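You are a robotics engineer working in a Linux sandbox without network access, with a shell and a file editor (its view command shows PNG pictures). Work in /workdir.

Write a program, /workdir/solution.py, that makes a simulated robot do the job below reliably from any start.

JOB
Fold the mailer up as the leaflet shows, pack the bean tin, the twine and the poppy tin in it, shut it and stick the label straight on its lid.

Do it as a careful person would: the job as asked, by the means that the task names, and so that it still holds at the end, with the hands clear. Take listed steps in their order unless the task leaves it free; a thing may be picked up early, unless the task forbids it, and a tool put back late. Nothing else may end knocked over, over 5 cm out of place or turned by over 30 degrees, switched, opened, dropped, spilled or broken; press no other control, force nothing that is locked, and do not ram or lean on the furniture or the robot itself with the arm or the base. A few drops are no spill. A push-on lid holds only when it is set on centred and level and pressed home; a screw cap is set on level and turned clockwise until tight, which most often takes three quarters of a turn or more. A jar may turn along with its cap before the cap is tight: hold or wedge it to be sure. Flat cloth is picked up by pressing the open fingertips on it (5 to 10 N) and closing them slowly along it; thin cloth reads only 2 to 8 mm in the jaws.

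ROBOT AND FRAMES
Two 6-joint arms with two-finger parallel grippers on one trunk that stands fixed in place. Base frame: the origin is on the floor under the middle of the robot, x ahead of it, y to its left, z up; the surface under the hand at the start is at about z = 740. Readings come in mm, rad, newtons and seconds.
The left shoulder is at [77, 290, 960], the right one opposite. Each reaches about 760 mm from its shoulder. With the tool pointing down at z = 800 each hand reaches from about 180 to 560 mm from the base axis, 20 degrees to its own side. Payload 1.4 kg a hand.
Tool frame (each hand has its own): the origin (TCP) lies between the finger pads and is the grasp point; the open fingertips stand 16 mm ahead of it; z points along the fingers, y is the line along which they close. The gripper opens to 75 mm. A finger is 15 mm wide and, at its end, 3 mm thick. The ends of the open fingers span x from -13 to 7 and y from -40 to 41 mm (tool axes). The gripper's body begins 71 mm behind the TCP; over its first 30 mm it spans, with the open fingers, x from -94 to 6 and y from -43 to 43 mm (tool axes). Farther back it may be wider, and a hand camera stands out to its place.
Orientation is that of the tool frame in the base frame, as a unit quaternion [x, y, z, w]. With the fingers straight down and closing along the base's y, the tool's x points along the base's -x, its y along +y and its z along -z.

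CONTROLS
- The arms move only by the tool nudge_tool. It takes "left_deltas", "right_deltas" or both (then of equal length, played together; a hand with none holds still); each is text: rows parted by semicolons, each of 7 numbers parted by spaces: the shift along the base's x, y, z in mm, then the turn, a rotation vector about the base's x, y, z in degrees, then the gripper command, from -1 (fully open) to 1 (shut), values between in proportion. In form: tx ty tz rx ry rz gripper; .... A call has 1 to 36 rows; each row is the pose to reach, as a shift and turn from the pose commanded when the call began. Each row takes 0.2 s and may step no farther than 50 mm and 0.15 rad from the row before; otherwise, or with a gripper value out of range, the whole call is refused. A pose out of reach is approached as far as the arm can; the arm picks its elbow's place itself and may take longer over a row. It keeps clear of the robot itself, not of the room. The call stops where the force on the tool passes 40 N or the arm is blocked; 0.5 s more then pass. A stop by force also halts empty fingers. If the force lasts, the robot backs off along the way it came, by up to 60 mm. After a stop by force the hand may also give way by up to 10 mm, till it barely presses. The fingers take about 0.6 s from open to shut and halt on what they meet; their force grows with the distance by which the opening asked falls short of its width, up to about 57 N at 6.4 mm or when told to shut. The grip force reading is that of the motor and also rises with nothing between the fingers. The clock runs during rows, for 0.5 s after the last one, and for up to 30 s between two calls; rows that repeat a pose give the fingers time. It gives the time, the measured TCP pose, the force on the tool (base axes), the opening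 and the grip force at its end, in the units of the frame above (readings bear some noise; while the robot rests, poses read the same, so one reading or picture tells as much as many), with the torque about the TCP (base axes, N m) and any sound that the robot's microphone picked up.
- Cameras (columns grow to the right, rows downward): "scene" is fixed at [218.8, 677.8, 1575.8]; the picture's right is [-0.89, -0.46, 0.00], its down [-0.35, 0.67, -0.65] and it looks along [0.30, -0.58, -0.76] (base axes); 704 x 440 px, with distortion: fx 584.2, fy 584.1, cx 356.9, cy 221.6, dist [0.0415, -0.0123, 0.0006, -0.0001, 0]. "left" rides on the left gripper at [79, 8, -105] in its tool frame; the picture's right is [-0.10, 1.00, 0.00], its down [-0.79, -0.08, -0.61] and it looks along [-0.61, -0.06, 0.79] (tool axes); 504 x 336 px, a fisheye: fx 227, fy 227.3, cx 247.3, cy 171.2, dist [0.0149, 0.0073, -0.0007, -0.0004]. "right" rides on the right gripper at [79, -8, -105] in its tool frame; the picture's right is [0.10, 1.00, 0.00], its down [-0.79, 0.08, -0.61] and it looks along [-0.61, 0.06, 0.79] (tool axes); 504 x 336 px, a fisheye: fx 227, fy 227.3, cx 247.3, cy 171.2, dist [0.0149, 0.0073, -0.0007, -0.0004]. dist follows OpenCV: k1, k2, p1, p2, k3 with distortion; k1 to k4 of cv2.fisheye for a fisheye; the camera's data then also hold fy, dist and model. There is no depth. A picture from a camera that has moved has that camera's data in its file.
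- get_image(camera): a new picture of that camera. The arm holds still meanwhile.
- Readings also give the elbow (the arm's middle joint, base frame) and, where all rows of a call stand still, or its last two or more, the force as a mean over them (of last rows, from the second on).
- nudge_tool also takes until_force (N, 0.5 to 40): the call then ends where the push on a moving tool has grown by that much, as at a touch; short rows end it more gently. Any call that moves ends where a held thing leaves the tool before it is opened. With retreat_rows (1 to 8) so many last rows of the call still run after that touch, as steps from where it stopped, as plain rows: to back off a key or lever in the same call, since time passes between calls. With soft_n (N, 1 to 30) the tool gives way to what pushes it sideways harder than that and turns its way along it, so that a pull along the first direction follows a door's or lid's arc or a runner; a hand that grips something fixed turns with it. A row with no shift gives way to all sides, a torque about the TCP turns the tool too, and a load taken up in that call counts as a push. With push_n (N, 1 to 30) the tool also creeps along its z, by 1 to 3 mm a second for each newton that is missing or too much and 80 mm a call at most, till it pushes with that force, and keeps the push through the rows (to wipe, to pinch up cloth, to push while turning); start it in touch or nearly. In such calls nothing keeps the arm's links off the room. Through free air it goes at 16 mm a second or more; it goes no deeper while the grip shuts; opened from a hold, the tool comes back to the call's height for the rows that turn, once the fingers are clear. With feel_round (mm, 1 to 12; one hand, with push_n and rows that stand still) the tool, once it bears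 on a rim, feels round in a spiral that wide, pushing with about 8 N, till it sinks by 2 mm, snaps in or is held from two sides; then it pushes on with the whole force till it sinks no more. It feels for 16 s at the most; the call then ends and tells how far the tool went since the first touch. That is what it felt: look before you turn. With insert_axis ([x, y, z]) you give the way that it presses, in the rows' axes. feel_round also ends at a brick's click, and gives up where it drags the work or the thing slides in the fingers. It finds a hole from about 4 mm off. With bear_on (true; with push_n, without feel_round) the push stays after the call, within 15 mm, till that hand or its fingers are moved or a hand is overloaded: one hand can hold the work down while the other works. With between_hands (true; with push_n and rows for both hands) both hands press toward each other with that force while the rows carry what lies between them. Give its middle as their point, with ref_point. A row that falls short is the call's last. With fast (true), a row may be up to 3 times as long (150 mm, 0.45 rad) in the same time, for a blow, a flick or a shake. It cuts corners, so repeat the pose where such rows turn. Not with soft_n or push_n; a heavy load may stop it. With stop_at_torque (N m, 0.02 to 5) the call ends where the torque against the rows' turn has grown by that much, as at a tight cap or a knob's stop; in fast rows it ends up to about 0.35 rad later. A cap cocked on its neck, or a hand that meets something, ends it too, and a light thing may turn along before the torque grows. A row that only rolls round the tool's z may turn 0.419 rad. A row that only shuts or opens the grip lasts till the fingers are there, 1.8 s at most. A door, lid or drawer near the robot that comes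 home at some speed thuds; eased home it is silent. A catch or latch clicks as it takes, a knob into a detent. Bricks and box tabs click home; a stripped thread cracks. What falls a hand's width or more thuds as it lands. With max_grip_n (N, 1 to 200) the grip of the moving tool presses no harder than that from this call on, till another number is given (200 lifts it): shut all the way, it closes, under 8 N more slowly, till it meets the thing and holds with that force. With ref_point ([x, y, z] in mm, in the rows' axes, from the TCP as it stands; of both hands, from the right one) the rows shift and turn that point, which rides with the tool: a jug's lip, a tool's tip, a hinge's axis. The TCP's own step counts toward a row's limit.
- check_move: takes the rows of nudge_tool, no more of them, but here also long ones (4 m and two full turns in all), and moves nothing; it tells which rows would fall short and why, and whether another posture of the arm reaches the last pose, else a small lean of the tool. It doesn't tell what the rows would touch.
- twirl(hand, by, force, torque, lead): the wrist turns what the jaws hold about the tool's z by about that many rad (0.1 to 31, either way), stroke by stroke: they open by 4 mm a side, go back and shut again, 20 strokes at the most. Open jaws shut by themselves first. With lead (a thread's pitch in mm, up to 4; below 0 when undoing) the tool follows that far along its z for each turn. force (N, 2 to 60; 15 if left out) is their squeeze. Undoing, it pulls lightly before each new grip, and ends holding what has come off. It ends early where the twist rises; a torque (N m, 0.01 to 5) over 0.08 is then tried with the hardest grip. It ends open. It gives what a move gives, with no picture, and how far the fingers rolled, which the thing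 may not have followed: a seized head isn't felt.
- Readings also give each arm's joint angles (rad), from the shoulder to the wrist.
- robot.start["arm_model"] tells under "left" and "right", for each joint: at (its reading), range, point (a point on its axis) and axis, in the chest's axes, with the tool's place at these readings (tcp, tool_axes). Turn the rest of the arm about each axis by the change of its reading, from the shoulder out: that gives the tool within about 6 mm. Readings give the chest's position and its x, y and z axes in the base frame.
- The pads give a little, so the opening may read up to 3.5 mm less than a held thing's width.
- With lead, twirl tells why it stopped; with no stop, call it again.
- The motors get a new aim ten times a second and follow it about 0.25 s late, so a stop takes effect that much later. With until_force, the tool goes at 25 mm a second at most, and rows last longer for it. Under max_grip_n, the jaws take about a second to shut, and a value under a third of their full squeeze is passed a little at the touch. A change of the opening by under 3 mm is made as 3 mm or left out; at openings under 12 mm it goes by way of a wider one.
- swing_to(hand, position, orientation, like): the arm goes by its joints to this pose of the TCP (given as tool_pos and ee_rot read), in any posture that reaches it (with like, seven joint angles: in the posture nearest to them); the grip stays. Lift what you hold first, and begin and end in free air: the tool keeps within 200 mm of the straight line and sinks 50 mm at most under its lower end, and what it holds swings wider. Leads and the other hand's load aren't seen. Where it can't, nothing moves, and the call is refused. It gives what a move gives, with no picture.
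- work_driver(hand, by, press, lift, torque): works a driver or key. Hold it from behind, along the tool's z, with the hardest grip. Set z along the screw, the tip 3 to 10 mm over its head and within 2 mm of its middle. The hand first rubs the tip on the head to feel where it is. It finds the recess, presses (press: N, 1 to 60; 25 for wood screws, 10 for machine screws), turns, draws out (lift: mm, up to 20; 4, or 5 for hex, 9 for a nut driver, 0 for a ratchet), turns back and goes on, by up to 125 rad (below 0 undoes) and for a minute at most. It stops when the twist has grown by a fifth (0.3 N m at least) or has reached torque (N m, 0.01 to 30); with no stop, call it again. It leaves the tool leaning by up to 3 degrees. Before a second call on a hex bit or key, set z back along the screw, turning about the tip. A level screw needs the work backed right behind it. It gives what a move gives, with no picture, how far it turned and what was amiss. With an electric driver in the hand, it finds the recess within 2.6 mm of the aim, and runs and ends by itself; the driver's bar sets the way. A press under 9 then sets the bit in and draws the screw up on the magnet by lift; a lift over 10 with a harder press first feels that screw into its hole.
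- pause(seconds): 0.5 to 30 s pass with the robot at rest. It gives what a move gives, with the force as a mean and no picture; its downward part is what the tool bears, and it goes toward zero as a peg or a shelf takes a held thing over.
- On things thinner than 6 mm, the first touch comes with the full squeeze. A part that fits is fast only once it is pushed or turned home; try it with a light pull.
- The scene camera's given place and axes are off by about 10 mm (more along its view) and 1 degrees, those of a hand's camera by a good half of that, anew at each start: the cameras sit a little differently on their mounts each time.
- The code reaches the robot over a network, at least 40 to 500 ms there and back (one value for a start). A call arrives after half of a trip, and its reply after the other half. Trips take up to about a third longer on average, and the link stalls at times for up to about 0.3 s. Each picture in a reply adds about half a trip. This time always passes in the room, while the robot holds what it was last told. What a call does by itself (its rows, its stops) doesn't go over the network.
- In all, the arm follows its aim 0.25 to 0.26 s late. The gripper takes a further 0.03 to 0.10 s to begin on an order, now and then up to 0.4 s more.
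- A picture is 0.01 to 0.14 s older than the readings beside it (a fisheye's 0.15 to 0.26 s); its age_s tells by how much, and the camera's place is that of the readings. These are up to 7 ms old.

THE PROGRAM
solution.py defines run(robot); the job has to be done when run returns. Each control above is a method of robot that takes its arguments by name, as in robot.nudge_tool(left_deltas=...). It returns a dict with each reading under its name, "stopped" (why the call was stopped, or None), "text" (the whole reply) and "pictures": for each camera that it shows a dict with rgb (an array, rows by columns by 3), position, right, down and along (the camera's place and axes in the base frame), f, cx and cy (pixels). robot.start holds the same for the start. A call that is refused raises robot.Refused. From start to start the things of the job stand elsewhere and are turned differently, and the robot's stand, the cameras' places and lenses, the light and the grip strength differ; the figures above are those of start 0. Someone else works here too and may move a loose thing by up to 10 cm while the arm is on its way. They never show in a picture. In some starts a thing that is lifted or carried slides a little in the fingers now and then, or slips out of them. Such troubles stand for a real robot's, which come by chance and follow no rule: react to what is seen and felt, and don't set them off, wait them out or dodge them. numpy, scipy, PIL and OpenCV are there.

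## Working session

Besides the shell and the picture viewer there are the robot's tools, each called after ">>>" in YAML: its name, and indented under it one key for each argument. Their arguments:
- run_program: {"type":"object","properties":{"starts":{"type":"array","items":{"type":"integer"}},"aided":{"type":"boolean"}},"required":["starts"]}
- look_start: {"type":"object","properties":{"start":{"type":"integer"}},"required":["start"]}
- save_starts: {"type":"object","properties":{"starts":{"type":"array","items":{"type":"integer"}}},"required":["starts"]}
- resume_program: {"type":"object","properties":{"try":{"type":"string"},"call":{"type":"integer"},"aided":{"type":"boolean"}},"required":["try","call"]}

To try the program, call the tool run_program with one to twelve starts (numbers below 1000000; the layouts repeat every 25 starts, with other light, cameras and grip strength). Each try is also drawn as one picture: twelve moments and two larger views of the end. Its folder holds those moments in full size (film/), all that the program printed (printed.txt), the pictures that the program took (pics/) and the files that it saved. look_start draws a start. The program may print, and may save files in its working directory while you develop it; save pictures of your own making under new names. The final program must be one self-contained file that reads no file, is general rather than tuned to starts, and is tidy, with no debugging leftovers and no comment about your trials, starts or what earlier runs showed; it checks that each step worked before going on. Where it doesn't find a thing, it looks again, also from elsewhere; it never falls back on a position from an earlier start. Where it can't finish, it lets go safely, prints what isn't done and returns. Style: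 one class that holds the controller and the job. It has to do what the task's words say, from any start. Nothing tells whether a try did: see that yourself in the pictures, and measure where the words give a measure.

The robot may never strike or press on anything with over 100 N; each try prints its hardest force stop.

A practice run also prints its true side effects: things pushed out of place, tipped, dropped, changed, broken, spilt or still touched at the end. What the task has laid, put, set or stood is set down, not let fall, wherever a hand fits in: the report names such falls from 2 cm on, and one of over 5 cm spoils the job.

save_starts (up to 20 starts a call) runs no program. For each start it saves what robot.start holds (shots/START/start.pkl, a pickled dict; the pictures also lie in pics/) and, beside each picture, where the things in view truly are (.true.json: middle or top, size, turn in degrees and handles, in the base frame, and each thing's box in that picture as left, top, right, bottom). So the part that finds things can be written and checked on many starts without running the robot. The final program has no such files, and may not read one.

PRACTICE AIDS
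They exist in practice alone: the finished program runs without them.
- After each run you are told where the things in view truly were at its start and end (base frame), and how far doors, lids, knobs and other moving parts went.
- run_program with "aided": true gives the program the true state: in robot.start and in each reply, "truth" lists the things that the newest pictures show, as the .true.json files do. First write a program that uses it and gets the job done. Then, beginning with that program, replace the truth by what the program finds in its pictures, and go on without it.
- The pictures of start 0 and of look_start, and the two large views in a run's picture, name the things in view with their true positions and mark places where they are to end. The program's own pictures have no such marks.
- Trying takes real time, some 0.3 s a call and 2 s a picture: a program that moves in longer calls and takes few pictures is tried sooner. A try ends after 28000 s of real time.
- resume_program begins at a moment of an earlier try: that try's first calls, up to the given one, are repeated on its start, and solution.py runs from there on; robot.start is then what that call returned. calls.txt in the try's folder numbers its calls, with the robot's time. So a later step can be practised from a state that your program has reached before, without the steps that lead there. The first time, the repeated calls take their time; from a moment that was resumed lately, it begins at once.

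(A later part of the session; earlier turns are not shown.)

```bash
cd /workdir/src; cat p3_control.py; cat p9_end.py
```

```text
# ---------------------------------------------------------------- the controller and the job

def step(at=None, lean=None, **more):
    """A waypoint in the mailer's frame, with y outward on the moving hand's side; see MailerJob.waypoint."""
    return dict(at=at, lean=lean, **more)


def wait(rows):
    return step(rows=rows)


def dwelling(rows, steps):
    """These steps with a wait after each, in which the soft arm catches up."""
    return [part for one in steps for part in (one, wait(rows))]


# Stances (fingertips, lean) from which a hand's camera sees the mailer.
LOW_VIEW = (-15, 175, 170), (8, 8, -75)
HIGH_VIEW = (-30, 205, 235), (8, 28, -75)
FRONT_VIEW = (-70, 150, 235), (15, 15, -40)
EAR_VIEW = (-30, 200, 170), (10, 20, 0)     # shows a back ear that sticks out against the table
LABEL_VIEW = (25, 65, 185), (0, 33, -90)
# Places (ahead, outward) from which a hand's camera overlooks its own side of the table.
OVERLOOKS = (300, 300), (480, 300), (390, 420)
UNKNOWNS = {'left': np.arange(42), 'right': np.arange(42, 84), 'scene': np.arange(84, 90)}


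class MailerJob:
    """Drives both arms, follows the mailer and the goods by sight, and does the job stage by stage."""

    def __init__(self, robot):
        self.robot = robot
        self.reading = robot.start
        self.random = np.random.default_rng(1)
        self.casts = {}
        self.clicks = 0
        self.reviving = False
        self.sights = []
        self.guess = np.zeros(90)
        self.guess_size = np.r_[ERROR_SIZES, ERROR_SIZES, [15] * 3, [0.025] * 3]
        self.calibration = self.guess.copy()
        self.state = flat_state(0, 0, 0)
        self.locked = {}
        self.holder = self.carried = None
        self.table = self.work_x = self.work_y = self.hold_x = None
        self.things = {}
        self.arms = {}
        for hand in HANDS:
            self.arms[hand] = Record(lag=FRICTION_LAG, bias=FRICTION_BIAS, trails=[], lean=(0, 0, 0), gap=FULL_GAP,
                                     astray=True, extra=np.zeros(3))
            self.take_over(hand)

    # ------------------------------------------------------------ readings

    def read_pose(self, hand):
        return (np.array(self.reading[hand + '_tool_pos'], float),
                Rotation.from_quat(self.reading[hand + '_ee_rot']).as_matrix())

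    def read_joints(self, hand):
        """The joint angles, and for each the way it last moved (it trails its command)."""
        joints = inverse(hand, *self.read_pose(hand))[0]
        return joints, np.tanh((inverse(hand, *self.arms[hand].sent)[0] - joints) / 0.008)

    def errors(self, hand):
        return self.calibration[UNKNOWNS[hand]]

    def pose(self, hand):
        """Where the fingertips are, and the tool's axes."""
        return true_pose(hand, self.errors(hand), *self.read_joints(hand))

    def opening(self, hand):
        return self.reading[hand + '_opening']

    def take_over(self, hand):
        """Go on from where the arm stands."""
        arm = self.arms[hand]
        arm.sent = self.read_pose(hand)
        arm.joints, arm.motion, arm.load = self.read_joints(hand)[0], np.zeros(6), np.zeros(6)
        arm.goal = self.pose(hand)

    def anchor(self, hand, turned=False):
        """Make the place where the fingertips have come to rest their goal."""
        arm = self.arms[hand]
        tip, turn = self.pose(hand)
        arm.goal = tip, turn if turned else arm.goal[1]
        arm.joints = self.solve(hand, *arm.goal, arm.motion)

    # ------------------------------------------------------------ moving

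    def solve(self, hand, tip, turn, motion):
        """Joint readings at which the fingertips really have this pose."""
        turn = within_reach(hand, tip, turn)
        aim, aim_turn = tip - turn @ TIP, turn
        for _ in range(3):
            got, got_turn = true_pose(hand, self.errors(hand), inverse(hand, aim, aim_turn)[0], motion)
            aim, aim_turn = aim + (tip - turn @ TIP) - (got - got_turn @ TIP), turn @ got_turn.T @ aim_turn
        tip = aim + aim_turn @ TIP
        turn = within_reach(hand, tip, aim_turn)
        joints, margin = inverse(hand, tip - turn @ TIP, turn)
        if margin < -0.3:
            raise RuntimeError(f'the {hand} hand cannot reach {np.round(tip)}')
        return joints

    def play(self, hand, plan, **options):
        """Run through (joints, gap, load), commanding ahead by the joints' friction and their give under load."""
        arm, rows = self.arms[hand], []
        for joints, gap, load in plan:
            arm.motion = np.clip(arm.motion + (joints - arm.joints) / 0.002, -1, 1)
            arm.joints, arm.gap, arm.load = joints, gap, load
            ahead = joints + arm.bias + arm.motion * arm.lag + tip_jacobian(hand, joints) @ load / STIFFNESS
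            pose = clear_of_trunk(*forward(hand, np.clip(ahead, JOINT_LOW + 0.01, JOINT_HIGH - 0.01)))
            rows.append((*pose, 1 - 2 * gap / FULL_GAP))
        for _ in range(12):
            if not rows:
                return True
            rows = short_rows(arm.sent, rows)
            batch, rows = rows[:36], rows[36:]
            deltas = ';'.join(' '.join(f'{value:.2f}' for value in (
                *(place - arm.sent[0]), *np.degrees(rotvec(turn @ arm.sent[1].T)), grip))
                              for place, turn, grip in batch)
            self.reading = self.robot.nudge_tool(**{hand + '_deltas': deltas}, **options)
            stopped, text = self.reading['stopped'], self.reading['text']
            self.clicks += text.count('click')
            poses, arm.sent = [arm.sent, *batch], batch[-1][:2]
            slipped = re.search(r'row (\d+).*left the tool', text)
            short = re.search(r'out of reach.*?row (\d+).*?short by ([\d.]+) mm', text)
            if stopped:
                arm.sent, arm.astray = self.read_pose(hand), True
                self.press_again(OTHER[hand])
                if not slipped:
                    break
                rows = batch[int(slipped[1]) - 1:] + rows
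            elif short:
                row, arm.astray = int(short[1]), True
                arm.sent = short_of(*poses[row - 1:row + 1], float(short[2]))
                rows = batch[row:] + rows
        sent = arm.sent
        self.take_over(hand)
        arm.sent = sent
        return False

    def press_again(self, hand):
        """A stop of either hand makes both go slack."""
        arm = self.arms[hand]
        arm.sent, arm.astray = self.read_pose(hand), True
        if arm.load.any() and not self.reviving:
            self.reviving = True
            self.play(hand, [(arm.joints, arm.gap, arm.load * share) for share in (0.5, 1)])
            self.reviving = False

    def glide(self, hand, *waypoints, **options):
        """Straight lines through waypoints in the room.

        Each may give: tip, turn, gap, load (force and torque to press with), pace (mm a row) and least rows.
        """
        arm, plan = self.arms[hand], []
        pose, gap, load, joints, motion = arm.goal, arm.gap, arm.load, arm.joints, arm.motion
        for point in waypoints:
            goal = np.array(point.get('tip', pose[0]), float), point.get('turn', pose[1])
            gap, new_load = point.get('gap', gap), np.r_[point.get('load', load), 0, 0, 0][:6]
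            count = max(int(strides(pose, goal, point.get('pace', 10), 0.1)) + 1, point.get('rows', 1))
            for k, part in enumerate(between(pose, goal, count), 1):
                before, joints = joints, self.solve(hand, *part, motion)
                motion = np.clip(motion + (joints - before) / 0.002, -1, 1)
                plan.append((joints, gap, load + (new_load - load) * k / count))
            pose, load = goal, new_load
        arm.goal = pose
        return self.play(hand, plan, **options)

    def sweep(self, hand, joints, gap=None):
        """Through free air, evenly in all joints."""
        arm = self.arms[hand]
        poses = [forward(hand, part) for part in np.linspace(arm.joints, joints, 11)]
        count = int(10 * max(strides(a, b, 40, 0.12) for a, b in zip(poses, poses[1:]))) + 1
        arm.goal = true_pose(hand, self.errors(hand), joints, np.zeros(6))
        return self.play(hand, [(part, arm.gap if gap is None else gap, np.zeros(6))
                                for part in [*np.linspace(arm.joints, joints, count + 1)[1:], joints]])

    def swing(self, hand, place, turn):
        """Let the robot itself plan the way; this also makes its commanded pose known."""
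        like = np.insert(inverse(hand, place, turn)[0], 2, 0)
        self.reading = self.robot.swing_to(hand=hand, position=place.tolist(), like=like.tolist(),
                                           orientation=Rotation.from_matrix(turn).as_quat().tolist())
        self.take_over(hand)
        if not self.reading['stopped']:
            self.arms[hand].sent = place, turn
        self.arms[hand].astray = False

    def travel(self, hand, tip, turn, gap=None):
        if self.arms[hand].astray:
            place, axes = self.read_pose(hand)
            with suppress(self.robot.Refused):
                self.swing(hand, place + (25 if place[2] < 940 else -25) * UP, axes)
        return self.sweep(hand, self.solve(hand, np.asarray(tip, float), turn, np.zeros(6)), gap)

    def slide(self, hand, end, turn, press):
        """Draw what the fingertips are on along the table, pushing harder for as long as they lag."""
        way, push = unit(end - self.arms[hand].goal[0]), 0.35 * press
        self.glide(hand, dict(load=-press * UP, rows=3))
        for _ in range(4):
            self.glide(hand, dict(load=push * way - press * UP), dict(tip=end, turn=turn, pace=12), {})
            lag = (end - self.pose(hand)[0]) @ way
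            if lag < 6:
                break
            push += min(2, 0.07 * lag)
        self.anchor(hand)

    def park(self, hand):
        self.travel(hand, [270, 430 * SIDE[hand], 985], leaning((0, 0, 0)))

    def spread_arms(self):
        """Swing both arms out of the scene camera's view of the table."""
        for hand in HANDS:
            outward = 112 * SIDE[hand]
            self.travel(hand, shoulder(hand) + 280 * level(outward) + 25 * UP, yawed(outward) @ leaning((0, 0, 0)))

    # ------------------------------------------------------------ moving about the mailer

    def site(self, hand):
        """Origin and axes of the mailer's frame; for the right hand it is mirrored."""
        return np.r_[self.state[:2], TABLE + CARD / 2], yawed(self.state[5]) * [1, SIDE[hand], 1]

    def waypoint(self, hand, at=None, lean=None, push=None, twist=NO_PUSH, finger=0, **more):
        """A step as a waypoint in the room.

        `at` is where the middle of the fingertips is to be, or with `finger`, the point
        that far along the closing line; `push` and `twist` are what the hand presses with.
        """
        arm, side = self.arms[hand], SIDE[hand]
        origin, axes = self.site(hand)
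        if lean is not None:
            arm.lean = lean
        more['turn'] = axes @ leaning(arm.lean) * [1, side, 1]
        if at is not None:
            more['tip'] = origin + axes @ at - more['turn'][:, 1] * side * finger
        if push is not None:
            more['load'] = np.r_[axes @ push, side * axes @ twist]
        return more

    def move(self, hand, *steps, **options):
        return self.glide(hand, *(self.waypoint(hand, **one) for one in steps), **options)

    def fly(self, hand, at, lean, gap=None, finger=0):
        point = self.waypoint(hand, at, lean, finger=finger)
        return self.travel(hand, point['tip'], point['turn'], gap)

    def insist(self, hand, one):
        """A step with the extra push (4 N at most) that the lag in the steps before has asked for."""
        arm = self.arms[hand]
        point = self.waypoint(hand, **one)
        point['load'] = point['load'] + np.r_[arm.extra, 0, 0, 0]
        self.glide(hand, point, {})
        slopes = tip_jacobian(hand, arm.joints)[:, :3]
        give = 1000 * slopes.T @ (slopes / STIFFNESS[:, None]) + 1.5 * np.eye(3)
        lag = arm.goal[0] - self.pose(hand)[0]
        extra = arm.extra + 0.7 * np.linalg.solve(give, unit(lag) * max(0, np.linalg.norm(lag) - 2))
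        arm.extra = unit(extra) * min(4, np.linalg.norm(extra))

    def where(self, hand):
        """The fingertips in the mailer's frame."""
        origin, axes = self.site(hand)
        return axes.T @ (self.pose(hand)[0] - origin)

    def rise(self, hand, height):
        """Stop pressing and go up, drawing back as far as the arm's reach demands."""
        tip, turn = self.arms[hand].goal
        top, back = np.r_[tip[:2], max(tip[2], TABLE + height)], level(heading(shoulder(hand) - tip))
        top = max((top + back * k for k in range(0, 130, 10)),
                  key=lambda place: min(0, reach_margin(hand, place, turn)))
        self.glide(hand, dict(load=NO_PUSH), dict(tip=top, pace=25))

    def bear_down(self, hand, force):
        """Press down and stay so; friction in the joints may trip the force stop, then press less."""
        for less in (0, 3, 6):
            if self.move(hand, step(push=(0, 0, less - force), rows=3)):
                return

    def hold_down(self, hand, at, lean, force, gap, height):
        self.fly(hand, (*at, height), lean, gap)
        self.move(hand, step((*at, 12), pace=20), step((*at, 3), pace=4))
        self.bear_down(hand, force)

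    def until(self, what, done, act, tries=3):
        """Act till `done` holds."""
        for attempt in range(tries):
            if done():
                return
            act(attempt)
        if not done():
            raise RuntimeError(what)

    # ------------------------------------------------------------ the job

    def stages(self):
        return [('making room', self.prepare), ('breaking the creases', self.break_creases),
                ('the front wall', self.raise_front_wall), ('the back wall', self.raise_back_wall),
                ('the ears', self.fold_ears), ('the right wall', self.roll_right_wall),
                ('the left wall', self.roll_left_wall),
                ('packing', self.pack), ('the wings', self.fold_wings), ('shutting the lid', self.shut),
                ('laying the label', self.stick_label), ('pressing the label on', self.press_label)]

    def withdraw(self):
        """Set down what is carried, open both hands and take them up."""
        self.holder = None
        for hand in HANDS:
            try:
                if hand == 'right' and self.carried and self.holding():
                    self.rise(hand, 130)
                    self.set_aside()
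                self.glide(hand, dict(load=NO_PUSH, rows=2), dict(gap=max(self.opening(hand), 40), rows=4),
                           max_grip_n=200)
                self.rise(hand, 200)
            except (RuntimeError, self.robot.Refused) as trouble:
                print(f'The {hand} hand could not withdraw: {trouble}')
        self.carried = None

    def take_stock(self):
        """After a setback, see how the mailer stands now."""
        self.fly('left', *HIGH_VIEW)
        self.look('right', HIGH_VIEW, {'front': (0, 100), 'back': (0, 100)})

    def carry_out(self, name, stage):
        """Run a stage, and after a setback once more; False if it stays undone."""
        for attempt in range(2):
            try:
                if attempt and stage != self.prepare:
                    self.take_stock()
                stage()
                return True
            except (RuntimeError, ValueError, self.robot.Refused) as trouble:
                print(f'Setback in {name}: {trouble}.')
                self.withdraw()
        return False

    def work(self):
        stages = self.stages()
        while stages and self.carry_out(*stages[0]):
            del stages[0]
        if stages:
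            print(f'Not done: {", ".join(name for name, _ in stages)}.')


def run(robot):
    MailerJob(robot).work()
```

```bash
cd /workdir/src; cat p4_see.py; cat x15.py; sed -n 1,110p p6_fold.py
```

```text
    # ------------------------------------------------------------ seeing

    def arm_spheres(self, hand):
        """Balls (x, y, z, radius) that cover an arm."""
        place, turn, points, _ = chain(hand, self.read_joints(hand)[0])
        links = np.vstack([np.linspace(points[k], points[k + 1], 6) for k in (1, 2, 3)])
        half = self.opening(hand) / 2
        parts = np.array([(-44, 0, -140, 45), (-44, 0, -85, 62), (-20, 0, -35, 28 + half / 2), (0, half, 0, 16),
                          (0, -half, 0, 16), (85, 0, -113, 30), (35, 0, -116, 20)])
        return np.vstack([np.c_[links, np.full(len(links), 55)], np.c_[place + parts[:, :3] @ turn.T, parts[:, 3]]])

    def camera_pose(self, sight, calibration):
        values = calibration[UNKNOWNS[sight.camera]]
        if sight.camera == 'scene':
            return sight.given[0] + values[:3], rotation(values[3:]) @ sight.given[1]
        return hand_camera(sight.camera, values, *true_pose(sight.camera, values, *sight.given))

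    def see(self, camera):
        """A new picture with its colour layers and the camera's pose."""
        picture = self.robot.get_image(camera=camera)['pictures'][camera]
        view = Record(camera=camera, lens={key: picture[key] for key in ('model', 'dist', 'f', 'fy', 'cx', 'cy')})
        if camera == 'scene':
            left, _, right = np.linalg.svd(np.column_stack([picture[key] for key in ('right', 'down', 'along')]))
            view.given, view.doubt = (np.array(picture['position'], float), left @ right), (1, 0.001)
        else:
            view.given = self.read_joints(camera)
            view.doubt = (4, 0.012) if self.arms[camera].load.any() else (1, 0.003)
        if not any(sight.camera == camera for sight in self.sights):
            view.doubt = 15, 0.025 if camera == 'scene' else 0.07
        view.eye, view.axes = self.camera_pose(view, self.calibration)
        if self.casts.get(camera) is None:
            self.casts[camera] = colour_cast(view, picture['rgb'])
        vars(view).update(colour_layers(picture['rgb'], 0 if self.casts[camera] is None else self.casts[camera]))
        view.usable = usable_part(view)
        view.arms = np.vstack([self.arm_spheres(hand) for hand in HANDS if hand != camera])
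        return view

    def overlook(self, hand, ahead, outward, roll=0):
        """A picture of the table from high over a place on the hand's own side."""
        self.travel(hand, [ahead, outward * SIDE[hand], 960], yawed(roll * SIDE[hand]) @ leaning((3, 0, 0)), 0)
        return self.see(hand)

    def angle(self, crease):
        return self.state[SLOT[crease]]

    def expect(self, angles):
        for crease, angle in angles.items():
            self.state[SLOT[crease]] = angle

    def estimate(self, views, unsure):
        """Fit the mailer to pictures; `unsure` gives the range of the creases that may have changed much."""
        state = self.state.copy()
        spread = np.r_[12, 12, 0.7, 0.6, 0.6, 4, 0.3, np.full(len(PARTS) - 1, 4.)]
        spread[[SLOT[hand + ' top'] for hand in HANDS]] = 0.3
        for crease in unsure:
            spread[SLOT[crease]] = 10
        for crease, angle in self.locked.items():
            state[SLOT[crease]], spread[SLOT[crease]] = angle, 0.2
        for reaches in ((12, 7), (7, 4, 3)):
            for crease, (low, high) in unsure.items():
                trials = np.tile(state, (int((high - low) / 4) + 2, 1))
                trials[1:, SLOT[crease]] = np.linspace(low, high, len(trials) - 1)
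                if crease == 'base':
                    trials[:, SLOT['back']] = np.maximum(trials[:, SLOT['back']], trials[:, SLOT['base']])
                often_hidden = crease.endswith(('ear', 'wing'))
                state = best_state(views, trials,
                                   0.4 * often_hidden * np.abs(trials[:, SLOT[crease]] - self.angle(crease)))
            fit = fit_edges(views, state, spread, reaches)
            state = fit.state
        return fit

    def look(self, hand, stance=HIGH_VIEW, unsure=None):
        """Find the mailer's place and folds anew, if need be from elsewhere and all over the table."""
        unsure = {crease: span for crease, span in (unsure or {}).items() if crease not in self.locked}
        for where in (stance, FRONT_VIEW, HIGH_VIEW):
            self.fly(hand, *where)
            views = [self.see(camera) for camera in (hand, OTHER[hand], 'scene')]
            fit, known = self.estimate(views, unsure), self.state
            for view in (views[0], views[2]):
                if fit.share < 0.55:
                    self.state = search_table(view, known, range(-60, 61, 5))
                    fit = max(fit, self.estimate(views, unsure), key=lambda one: one.found)
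            self.state = known
            if fit.share >= 0.55 and fit.found > 40:
                self.state = fit.state
                return
        raise RuntimeError('the mailer cannot be made out')

    # ------------------------------------------------------------ calibration on the flat mailer

    def misfit(self, sight, calibration):
        """Weighted gap between where the model puts a camera and where its picture of the blank does."""
        x, y, yaw = calibration[sight.blank]
        eye, axes = self.camera_pose(sight, calibration)
        return sight.weight @ np.r_[eye - [x, y, 0] - yawed(yaw) @ sight.eye,
                                    rotvec(axes @ (yawed(yaw) @ sight.axes).T)]

    def measure_blank(self, view):
        """The camera's pose as the outline of the flat blank tells it."""
        view.doubt = 20, 0.08
        fit = fit_edges([view], self.state, np.zeros(len(SLOT)), (20, 14, 9, 5, 3, 3))
        if fit.share < 0.7:
            seen = search_table(view, self.state, range(-12, 13, 3))
            turn = yawed(self.state[5] - seen[5])
            view.eye, view.axes = self.state[:3] + turn @ (view.eye - seen[:3]), turn @ view.axes
            fit = fit_edges([view], self.state, np.zeros(len(SLOT)), (20, 14, 9, 5, 3, 3))
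        return fit

    def learn(self, view):
        """Add a picture of the flat blank to the calibration."""
        fit = self.measure_blank(view)
        if fit.share < 0.7 or fit.found < 60:
            return False
        view, back = corrected(view, fit.camera), yawed(-self.state[5])
        cover = fit.camera_cover + np.diag([0.4] * 3 + [0.0015] * 3) ** 2
        sight = Record(camera=view.camera, given=view.given, blank=len(self.guess) - np.array([3, 2, 1]),
                       eye=back @ (view.eye - [*self.state[:2], 0]), axes=back @ view.axes,
                       weight=np.linalg.cholesky(np.linalg.inv(cover)).T)
        sight.columns = np.r_[UNKNOWNS[view.camera], sight.blank]
        nudges = np.diag(self.guess_size)[sight.columns] / 100
        sight.slopes = np.column_stack([self.misfit(sight, self.calibration + nudge)
                                        - self.misfit(sight, self.calibration - nudge)
                                        for nudge in nudges]) * 50
        self.sights.append(sight)
        self.adjust()
        return True

    def adjust(self):
        """Robust least squares over all sights for both arms, the scene camera and the blank's places.

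        A sight that the others contradict is left out.
        """
        def solution():
            weighted = slopes * weights[:, None, None]
            cover = np.linalg.inv(np.eye(len(self.guess)) + np.tensordot(weighted, slopes, ((0, 1), (0, 1))))
            return cover @ ((self.guess - self.calibration) / self.guess_size - np.tensordot(misfits, weighted)), cover

        slopes, weights = np.zeros((len(self.sights), 6, len(self.guess))), np.ones(len(self.sights))
        for rows, sight in zip(slopes, self.sights):
            rows[:, sight.columns] = sight.slopes
        misfits = np.array([self.misfit(sight, self.calibration) for sight in self.sights])
        for _ in range(5):
            change, cover = solution()
            discord = [weight and rest @ np.linalg.solve(np.eye(6) - rows @ cover @ rows.T, rest)
                       for weight, rows, rest in zip(weights, slopes, misfits + slopes @ change)]
            if max(discord) < 150:
                break
            weights[np.argmax(discord)] = 0
        self.calibration = self.calibration + change * self.guess_size
        misfits = np.array([self.misfit(sight, self.calibration) for sight in self.sights])
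        sizes = np.sum(misfits ** 2, 1)
        weights /= max(1, np.median(sizes) / 5) + sizes / 60
        self.calibration = self.calibration + solution()[0] * self.guess_size
        self.state = flat_state(*self.calibration[-3:])

    def safe_pose(self, hand, joints):
        """Whether the hand is well off the table, the label feeder, the leaflet and the trunk."""
        place, turn = forward(hand, joints)
        x, y, z = (place + HAND_CORNERS @ turn.T).T
        return bool(np.all((z > np.where((y > 160) | (x < 205), 885, 800)) & (x < 610)))

    def viewpoint(self, hand):
        """Joint angles for a picture of the blank from a random side, safely reached."""
        centre, axes = self.site('left')
        for _ in range(3000):
            tip = centre + axes @ self.random.uniform((-60, -130, 65), (140, 130, 180))
            turn = yawed(heading(tip - shoulder(hand))) @ leaning(self.random.uniform((-8, -42, -105), (40, 42, 105)))
            joints, margin = inverse(hand, tip - turn @ TIP, turn)
            eye, camera = hand_camera(hand, np.zeros(42), tip, turn)
            x, y, _ = axes.T @ (eye + camera[:, 2] * (TABLE - eye[2]) / min(camera[2, 2], -0.1) - centre)
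            if margin > 0.08 and camera[2, 2] < -0.55 and eye[2] > 860 and -60 < x < 240 and abs(y) < 150 and all(
                    self.safe_pose(hand, part) for part in np.linspace(self.arms[hand].joints, joints, 12)[1:]):
                return joints
        raise RuntimeError('there is no room to look at the mailer')

    def learn_friction(self, hand):
        """How far each joint trails its command in either direction."""
        arm = self.arms[hand]
        arm.trails.append((arm.motion, inverse(hand, *arm.sent)[0] - self.read_joints(hand)[0]))
        motions, trails = np.moveaxis(arm.trails, 0, -1)
        low, high = (np.array([np.median([*trails[k][motions[k] * sign > 0.9],
                                          FRICTION_BIAS[k] + sign * FRICTION_LAG[k]])
                               for k in range(6)]) for sign in (-1, 1))
        arm.bias, arm.lag = (high + low) / 2, (high - low) / 2

    def find_blank(self):
        """The flat mailer as the scene camera sees it with the arms out of the way, or else as a hand's camera does."""
        for camera in ('scene', 'scene', 'right', 'left'):
            self.spread_arms()
            view = self.see(camera) if camera == 'scene' else self.overlook(camera, 340, 30)
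            state = search_table(view, flat_state(400, 0, 0), range(-180, 180, 5))
            fit = fit_edges([view], state, np.r_[20, 20, 0, 0, 0, 5, np.zeros(len(PARTS))], (12, 8, 5, 3, 3))
            if fit.share > 0.6 and fit.found > 80:
                self.state = fit.state
                return view
        raise RuntimeError('the flat mailer is not found')

    def calibrate(self, counts):
        """Picture the flat blank from many sides; begin again if it is moved meanwhile."""
        view = self.find_blank()
        for _ in range(3):
            before = list(self.sights), self.guess, self.guess_size, self.calibration
            place = self.state[[0, 1, 5]]
            self.guess, self.calibration = np.r_[self.guess, place], np.r_[self.calibration, place]
            self.guess_size = np.r_[self.guess_size, 50, 50, 5]
            self.learn(view)
            learnt = [self.calibrate_hand(hand, count) for hand, count in counts.items()]
            assumed = self.state
            view = self.find_blank()
            if all(learnt) and np.all(np.abs(self.state - assumed)[[0, 1, 5]] < (4, 4, 1.2)):
                return view
            self.sights, self.guess, self.guess_size, self.calibration = before
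            view = self.find_blank()
        raise RuntimeError('the arms cannot be calibrated')

    def calibrate_hand(self, hand, count):
        self.park(OTHER[hand])
        self.travel(hand, [350, 130 * SIDE[hand], 940], leaning((0, 0, 0)), FULL_GAP)
        good = 0
        for _ in range(2 * count):
            if good < count:
                self.sweep(hand, self.viewpoint(hand))
                self.learn_friction(hand)
                good += self.learn(self.see(hand))
        self.travel(hand, [350, 130 * SIDE[hand], 960], leaning((0, 0, 0)))
        self.travel(hand, [300, 300 * SIDE[hand], 985], leaning((0, 0, 0)))
        return good == count

    def survey_table(self, view):
        """How far the table is free behind the mailer in this view, and its near and right edges as seen from above."""
        x, y = map_points()[:, 0, 0], map_points()[0, :, 1]
        lane = table_top(view)[x > 600][:, (y > -130) & (y < 60)]
        above = self.overlook('right', 400, 290, 90)
        wood = table_top(above) & (from_above(above, above.wood) > 0.5)
        columns, rows = wood[:, (y > -360) & (y < -210)].T, wood[(x > 340) & (x < 650)]
        self.table = Record(near=np.percentile(x[columns[columns.any(1)].argmax(1)], 25),
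                            right=np.median(y[rows[rows.any(1)].argmax(1)]),
                            far=np.percentile(x[x > 600][lane.argmin(0)], 35) - MAP_CELL / 2)

exec(open('/workdir/src/off.py').read())
import sys
rng=np.random.default_rng(0)
TB={0:(260,-392,774),1:(252,-490,770),2:(172,-392,686),3:(204,-384,678),4:(252,-400,766),5:(204,-400,714),6:(268,-400,778),7:(316,-448,826),8:(220,-396,738),9:(200,-488,718),10:(328,-392,838),11:(208,-364,722),12:(212,-500,718),13:(252,-500,758),14:(212,-452,722),15:(312,-484,794),16:(208,-452,718),17:(212,-348,722),18:(316,-350,826),19:(210,-400,720),20:(210,-450,720),21:(260,-400,770),22:(210,-450,720),23:(172,-500,682),24:(260,-450,770)}
class J(MailerJob):
    def calibrate(s,*a): pass
    def survey_table(s,*a): pass
    def spread_arms(s): pass
    def find(s,n): pass
    def park(s,h): pass
    def rise(s,*a): pass
    def look(s,*a): pass
    def fly(s,*a): pass
    def pick(s,name,p):
        s.cur=name
        for k in range(7):
            if s.grasp(name,p) is not None: return
            goal,ok=s.way_nearer(name); a=s.things[name].place; s.log.append('%s %s>%s%s'%(name[0],a[:2].round(),goal[:2],'' if ok else ' BARRED %.0f'%min(on_map(s.distance_map(name),np.array(np.linspace(a,goal,20)[4:]@[1,1j,0])))))
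            s.things[name].place=goal+unit(a-goal)*8
        raise RuntimeError('cannot pick '+name+str(s.log))
    def set_aside(s,outlines):
        goal=next(s.free_places(s.cur,outlines,lambda points: np.linalg.norm(points-ASIDE,axis=-1))); s.things[s.cur]=Record(place=goal,yaw=0); s.moved+=1; return True
    def bring(s,x,y):
        room=distances([s.footprint(n) for n in s.things]); s.worst=99; s.n=0; s.minx=999; s.path=[s.state.copy()]
        while not s.near(x,y,(9,16,3.5)) and s.n<20:
            a,b,st=s.plan_drag(x,y); s.n+=1; yaw=np.radians(s.state[5]); o=complex(*s.state[:2]); sp=(complex(*a[:2])-o)*np.exp(-1j*yaw); sl=complex(*(b-a)[:2]); sl*=(1-5/abs(sl))*rng.uniform(.85,1.15)*np.exp(1j*rng.normal(0,.08))
            M,Y=dragged(o+50*np.exp(1j*yaw),yaw,np.array([sp]),np.array([sl])); Y=yaw+(Y-yaw)*rng.uniform(.75,1.25)
            s.worst=min(s.worst,on_map(room,M+(blank_rim()-50)*np.exp(1j*Y)).min()); s.minx=min(s.minx,M.real.min()-s.table.near)
            p=M[-1,0]-50*np.exp(1j*Y[-1,0]); s.state=flat_state(p.real,p.imag,np.degrees(Y[-1,0])); s.path.append(s.state.copy())
def load(k,yaw=None):
    T={}
    for f in glob.glob(f'/workdir/shots/{k}/pics/*.true.json'):
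        j=json.load(open(f)); T.update({t['name']:t for t in (j if isinstance(j,list) else j.get('things',j.get('truth')))})
    j=J(Fake(pickle.load(open(f'/workdir/shots/{k}/start.pkl','rb')))); j.table=Record(**dict(zip(('near','right','far'),TB[k]))); j.moved=0; j.log=[]
    j.state=flat_state(*T['mailer']['centre'][:2],wrapped(T['mailer']['yaw']+90))
    if yaw is not None:
        c=j.state[:3]+90*level(j.state[5]); j.state=flat_state(*(c-90*level(yaw))[:2],yaw)
    j.things={n:Record(place=np.r_[T[n]['centre'][:2],740.],yaw=T[n]['yaw']+(90 if n=='label' else 0)) for n in (*GOODS,'label')}
    return j
def case(k,yaw=None):
    j=load(k,yaw); s0=j.state[[0,1,5]].round(); t=time.time()
    try: j.prepare()
    except RuntimeError as e: print(k,s0,e,[j.things[n].place[:2] for n in GOODS]); return
    print(k,s0,'work',j.work_x,j.work_y,'lanes',[int(j.lane(r,j.hold_x,j.work_y)) for r in(EAR_ROOM,ROLL_ROOM)],j.lane(WING_ROOM,j.hold_x,-35),'moved',j.moved,'drags',j.n,'room %.0f edge %.0f'%(j.worst,j.minx),'goods',*[j.things[n].place[:2].round() for n in GOODS],'%.0fs'%(time.time()-t),*j.log)
    return j
if __name__=='__main__':
    for k in range(25): case(k)
    # ------------------------------------------------------------ making room

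    def prepare(self):
        """Calibrate, find everything, clear the goods away and bring the blank before the robot."""
        self.survey_table(self.calibrate({'right': 11, 'left': 10}))
        self.spread_arms()
        for name in (*GOODS, 'label'):
            self.find(name)
        self.work_x = min(392, self.table.near + 112) if self.table.near > 235 else min(375, self.table.far - 328)
        self.hold_x = np.clip(self.table.near + 64, 388, 396)
        ear_y = self.lane(EAR_ROOM, self.hold_x, 0)
        self.work_y = self.lane(FLAT_ROOM, self.work_x, max(-56, ear_y))
        swept = [np.add(HAND_ROOM, [x, self.work_y]) for x in (self.work_x, 400)]
        swept.append(np.add(oblong(-70, 70, -STRIP_END - 15, 0), [self.hold_x, ear_y]))
        yaw = wrapped(self.angle('yaw'))
        for x, y, turn in np.linspace([*self.state[:2], yaw], [self.work_x, self.work_y, 0], 16):
            swept += [(outline[:, :2] - [x, y]) * (1 + abs(yaw) / 1000) + [x, y]
                      for outline in panel_outlines(flat_state(x, y, turn))]
        self.park('left')
        self.clear_away(swept)
        self.rise('right', 150)
        self.look('right', LOW_VIEW)
        self.bring(self.work_x, self.work_y)
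        self.calibrate({'right': 12, 'left': 13})
        self.fly('left', *HIGH_VIEW)

    def lane(self, room, x, y):
        """How far to the right of this place the mailer has to be for the left hand to clear the label feeder."""
        feeder = drawn([self.footprint('label')])
        return next((lane for lane in np.arange(y, -220, -4) if not (drawn([np.add(room, [x, lane])]) & feeder).any()),
                    -220)

    def plan_drag(self, x, y):
        """Start and end of a fingertip that draws the mailer toward a place, clear of all else; and the new state."""
        flat, table = self.angle('back') < 8, self.table
        spots = [complex(along, across) for along in (-40, 0, 40) for across in range(-220, 221, 22)
                 if abs(across) < 165 or self.angle('right inner') < 8]
        spots += [complex(along, across) for along in (100, 170, 230) for across in (-60, 0, 60)]
        slides = np.outer(np.geomspace(10, 200, 10), np.exp(1j * np.radians(range(0, 360, 15))))
        spots, slides = (part.ravel() for part in np.meshgrid([spot for spot in spots if flat or spot.real < -20],
                                                              slides))
        origin, yaw = complex(*self.state[:2]), np.radians(wrapped(self.angle('yaw')))
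        middles, yaws = dragged(origin + DRAG_MIDDLE * np.exp(1j * yaw), yaw, spots, slides)
        tips = origin + spots * np.exp(1j * yaw) + [0 * slides, slides * (1 + 5 / np.abs(slides))]

        room = distances([self.footprint(name)
                          for name in self.things] + [oblong(table.far + 12, 999, -620, 660)] * int(flat))
        rims = middles[..., None] + (blank_rim() - DRAG_MIDDLE) * np.exp(1j * yaws[..., None])
        crowding = np.maximum(0, 12 - on_map(room, rims).min(-1)).max(0)
        overhang = np.maximum(0, np.maximum(table.near + 95 - middles.real, table.right + 140 - middles.imag)).max(0)
        stretch = np.maximum(0, np.abs(tips - complex(*shoulder('right')[:2])) - 500).max(0)
        barred = ((tips.real < max(280, table.near + 25)) | (tips.imag < table.right + 25)
                  | (on_map(distances([self.footprint('label')]), tips) < 90)).any(0) | (stretch > 140)
        miss = np.hypot(np.abs(middles[-1] - complex(x + DRAG_MIDDLE, y)), (250 + 150 * abs(yaw)) * yaws[-1])
        best = np.argmin(miss + 2 * crowding + 3 * overhang + 0.2 * stretch + 1e4 * barred)

        state, place = self.state.copy(), middles[-1, best] - DRAG_MIDDLE * np.exp(1j * yaws[-1, best])
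        state[[0, 1, 5]] = place.real, place.imag, self.angle('yaw') + np.degrees(yaws[-1, best] - yaw)
        return *(np.array([tip.real, tip.imag, TABLE + CARD / 2 + 3]) for tip in tips[:, best]), state

    def near(self, x, y, slack):
        """Whether the mailer lies at this place, square to the robot, within (mm, mm, degrees)."""
        return bool(np.all(np.abs([self.angle('x') - x, self.angle('y') - y, wrapped(self.angle('yaw'))]) < slack))

    def bring(self, x, y):
        """Slide the unfolded mailer to a place."""
        def drag(attempt):
            if not attempt:
                self.park('left')
            start, end, state = self.plan_drag(x, y)
            spin = state[5] - self.state[5]
            turn = yawed(-spin / 2) @ reaching('right', [start + 60 * UP, end + 60 * UP])[1]
            self.travel('right', start + 90 * UP, turn, 0)
            self.glide('right', dict(tip=start + 9 * UP, pace=20), dict(tip=start, pace=4))
            self.slide('right', end, yawed(spin) @ turn, 11)
            self.rise('right', 100)
            self.state = state
            self.look('right', LOW_VIEW, {'base': (0, 28)} if self.angle('back') > 8 else None)

        self.until('the mailer cannot be brought into place', lambda: self.near(x, y, (9, 16, 3.5)), drag, 20)

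    def carry(self, hand, x, y, yaw, press):
        """Move the mailer along with the hand that is on it."""
        tip, turn = self.arms[hand].goal
        spin = np.clip(wrapped(yaw - self.angle('yaw')), -40, 40)
        goal = np.r_[x, y, self.angle('z')] + yawed(spin) @ (tip - self.state[:3])
        way = unit(goal - tip)
        self.glide(hand, dict(load=(0.35 * way - UP) * press, rows=2),
                   dict(tip=goal + 3 * way, turn=yawed(spin) @ turn, pace=12),
                   dict(tip=goal, load=-press * UP, rows=2))
        self.expect(dict(x=x, y=y, yaw=self.angle('yaw') + spin))

    # ------------------------------------------------------------ breaking the creases

    def prise(self, hand, edge, inward, lean, top, length, gaps, spare):
        """Turn a flat panel up with one finger outside its free edge and the other pressing on its crease.

        The grip holds with an opening within `gaps`, which puts the inner finger on the panel, close to the crease.
        """
        inward, edge, upright = np.r_[inward, 0.], np.r_[edge, 0.], leaning(lean)
        axis, half = np.cross(UP, inward), FULL_GAP / 2

        def load(angle, arm, force, moment=0):
            push = -force * unit(UP - 0.3 * about(axis, angle) @ upright[:, 2])
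            return dict(push=push, twist=np.cross(about(axis, angle) @ inward * arm / 1000, push) + axis * moment)

        def turned(foot, arm, angle, **more):
            """The hand tilted about a point on its closing line, `arm` inward of its middle."""
            return step(foot - about(axis, angle) @ inward * arm, about(axis, angle) @ upright, **more)
```

```bash
cd /workdir; ls runs | tail -12; d=$(ls -d runs/121*1018*); echo $d; ls $d; grep -n -i "fold_wing" $d/dbg.txt | head -30; cat src/hooks.py | head -80
```

```text
119_start5017
119_start5019
119_start5024
120_start5024
121_start0
121_start1011
121_start1017
121_start1018
121_start1019
121_start1021
121_start5003
121_start5024
runs/121_start1018
calls.txt
dbg.txt
film
film.png
log.pkl
pics
printed.txt
solution.py
st
193:600 fold_wing l [ 59.  55. 128.] err [ 0.  1. -1.] op 50 Lwing=135 lid=-3
194:601 fold_wing l [ 61.  50. 126.] err [ 1.  0. -3.] op 8 Lwing=172 lid=0
195:602 fold_wing l [  1. 247. 167.] err [ 1. -3.  7.] op 60 
200:621 fold_wing r [ 57.  57. 127.] err [ 0.  2. -2.] op 50 Rwing=129 lid=-2
201:622 fold_wing r [ 56.  52. 125.] err [-3.  2. -4.] op 27 Rwing=144
204:MARK fold_wings call 630 real 1780


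# ================================================================ DEV ONLY
import pickle, glob, os, time, threading, _thread, traceback
np.set_printoptions(precision=1, suppress=True, linewidth=200)
def dbg(*a):
    with open('dbg.txt', 'a') as f: print(*a, file=f)
def watchdog(sec):
    def stop():
        _thread.interrupt_main(); time.sleep(30); os._exit(1)
    t = threading.Timer(sec, stop); t.daemon = True; t.start()
TRUE = {'front wall': 'front', 'back wall': 'back', 'lid': 'lid', 'tuck flap': 'tuck'}
for _h in HANDS:
    TRUE.update({f'{_h} {a}': f'{_h} {b}' for a, b in (('front ear', 'front_ear'), ('back ear', 'back_ear'), ('lid wing', 'wing'), ('outer wall', 'outer'), ('wall top', 'top'), ('inner wall', 'inner'))})
def short(k): return k.replace('left ', 'L').replace('right ', 'R').replace('front_ear', 'fe').replace('back_ear', 'be')
class Spy:
    def __init__(s, robot, n): s.robot = robot; s.n = n; s.Refused = robot.Refused; s.start = robot.start; s.job = None; s.pics = 0
    def __getattr__(s, k):
        f = getattr(s.robot, k)
        def g(**kw):
            s.n += 1; r = f(**kw); s.job.note(r); s.pics += k == 'get_image'
            ex = [l for l in r['text'].split('\n') if not l.startswith(('time', 'left_', 'right_', 'chest', 'left joints', 'right joints', 'stops so', 'picture', 'truth'))]
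            if k != 'get_image' and (ex or r['stopped']): dbg('   >>', s.n, str(ex)[:260])
            return r
        return g
class Dev(MailerJob):
    verbose = True; holder = carried = None; locked = {}; reviving = False; detail = (); quiet = ('prise', 'slide', 'pick', 'clear_away', 'hover'); correct = False
    def __init__(s, robot):
        s.truth = {}; s.fresh = {}; s.said = {}; s.gauge = None; s.views = []; s.looks = []; s.note(robot.start)
        super().__init__(Spy(robot, 0)); s.robot.job = s
    def __getstate__(s): return {k: v for k, v in s.__dict__.items() if k not in ('robot', 'views', 'looks', 'reading')}
    def keep(s, name=None):
        s.calls = s.robot.n; os.makedirs('st', exist_ok=True); pickle.dump(s.__getstate__(), open(f'st/{name or s.calls}.pkl', 'wb'))
    def mark(s, name): s.keep(name); dbg('MARK', name, 'call', s.robot.n, 'real %.0f' % (time.time() - T0))
    def note(s, r):
        T = {t['name']: t for t in r.get('truth', [])}; s.truth.update(T); s.fresh = {TRUE[k[7:]]: t['now'] for k, t in T.items() if k[7:] in TRUE}
        m = T.get('mailer')
        if m:
            B = yawed(m['yaw'] + 90)
            for w, kids in (('back', ('lid', 'left back ear', 'right back ear')), ('front', ('left front ear', 'right front ear'))):
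                for k in kids:
                    t = T.get('mailer ' + k)
                    if t and w not in s.fresh and m['tilt'] < 3:
                        if k == 'lid': v = B.T @ (np.array(t['pivot']) - m['centre']) - [61.3, 0, 0]
                        else: v = B.T @ t['axis']; v = v * np.sign(v[2] + 1e-6) * [1 if w == 'back' else -1, 1, 1]
                        if v[2] > 0.1: s.fresh[w] = np.degrees(np.arctan2(v[2], v[0]))
            s.fresh.update(x=m['centre'][0], y=m['centre'][1], yaw=wrapped(m['yaw'] + 90), tilt=m['tilt'])
            if s.gauge is not None:
                p = s.mine(m['centre']); s.fresh.update(x=p[0], y=p[1], yaw=s.fresh['yaw'] + s.gauge[2])
        t, m = T.get('label'), T.get('mailer lid')
        if m and getattr(s, 'labelling', 0): s.lid = m
        if t and hasattr(s, 'lid'):
            m = s.lid; yaw = heading(m['axis']) + 90; v = yawed(yaw).T @ (np.array(t['centre']) - m['centre'])
            s.fresh.update(lx=v[0], ly=v[1], lz=t['centre'][2], lyaw=wrapped(t['yaw'] + 90 - yaw), ltilt=t['tilt'])
            if 'label feeder' in T: s.fresh.update(fx=T['label feeder']['centre'][0], fy=T['label feeder']['centre'][1])
    def label_on_lid(s):
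        f = super().label_on_lid(); dbg(s.robot.n, 'LABEL seen', f and (np.round(f.place[:2], 1), round(f.yaw, 1)), 'true', [round(s.fresh.get(k, 99), 1) for k in ('lx', 'ly', 'lyaw', 'lid')], s.state[[0, 1, 5]]); return f
    def stick_label(s):
        s.labelling = 1; super().stick_label()
    def mine(s, p): return yawed(s.gauge[2]) @ (np.array(p, float) - s.gauge[0]) + s.gauge[1] if s.gauge is not None else np.array(p, float)
    def changes(s):
        a = {k: round(v) for k, v in s.fresh.items() if abs(v - s.said.get(k, 0)) > 1.6}; s.said.update(a)
        return ' '.join('%s=%d' % (short(k), v) for k, v in a.items())
    def play(s, hand, plan, **o):
        ok = super().play(hand, plan, **o); s.keep(); tag = [f.name for f in traceback.extract_stack() if f.name not in ('play', 'glide', 'move', 'sweep', 'travel', 'fly', '<lambda>', '<genexpr>', 'insist', 'play2')][-1]
        if s.verbose and tag not in ('calibrate_hand', 'spread_arms') + s.quiet:
            c = s.changes(); axes = s.site(hand)[1]; e = axes.T @ (s.pose(hand)[0] - s.arms[hand].goal[0])
            if c or tag in s.detail or not (tag in ('look', 'rise') or np.linalg.norm(e) < 7):
                dbg(s.robot.n, tag, hand[0], np.round(s.where(hand)), 'err', np.round(e), 'op %.0f' % s.opening(hand), *(['F', np.round(axes.T @ s.reading[hand + '_force'])] if np.abs(s.arms[hand].load[:3]).max() > 6 else []), *(['tilt %.1f gf %.0f' % (np.degrees(np.arcsin(s.pose(hand)[1][2, 1])), s.reading[hand + '_grip_force'])] if tag == 'prise' else []), c)
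        if s.fresh.get('tilt', 0) > 50: raise RuntimeError('tipped')
        return ok
    def see(s, camera):
        v = super().see(camera); v.index = s.robot.pics - 1
        s.views.append(dict({k: getattr(v, k) for k in ('camera', 'lens', 'eye', 'axes', 'doubt', 'arms', 'given', 'index')}, cast=s.casts[camera], call=s.robot.n, fresh=dict(s.fresh), state=s.state.copy(),
                            things={k: (s.mine(t['centre']), t['yaw'] + (s.gauge[2] if s.gauge else 0), t['tilt']) for k, t in s.truth.items() if k in (*GOODS, 'label')}))
        s.keep(); return v
    def learn(s, view):
        ok = super().learn(view)
        if not ok: dbg('  learn failed', s.robot.n, view.camera)
        return ok
```

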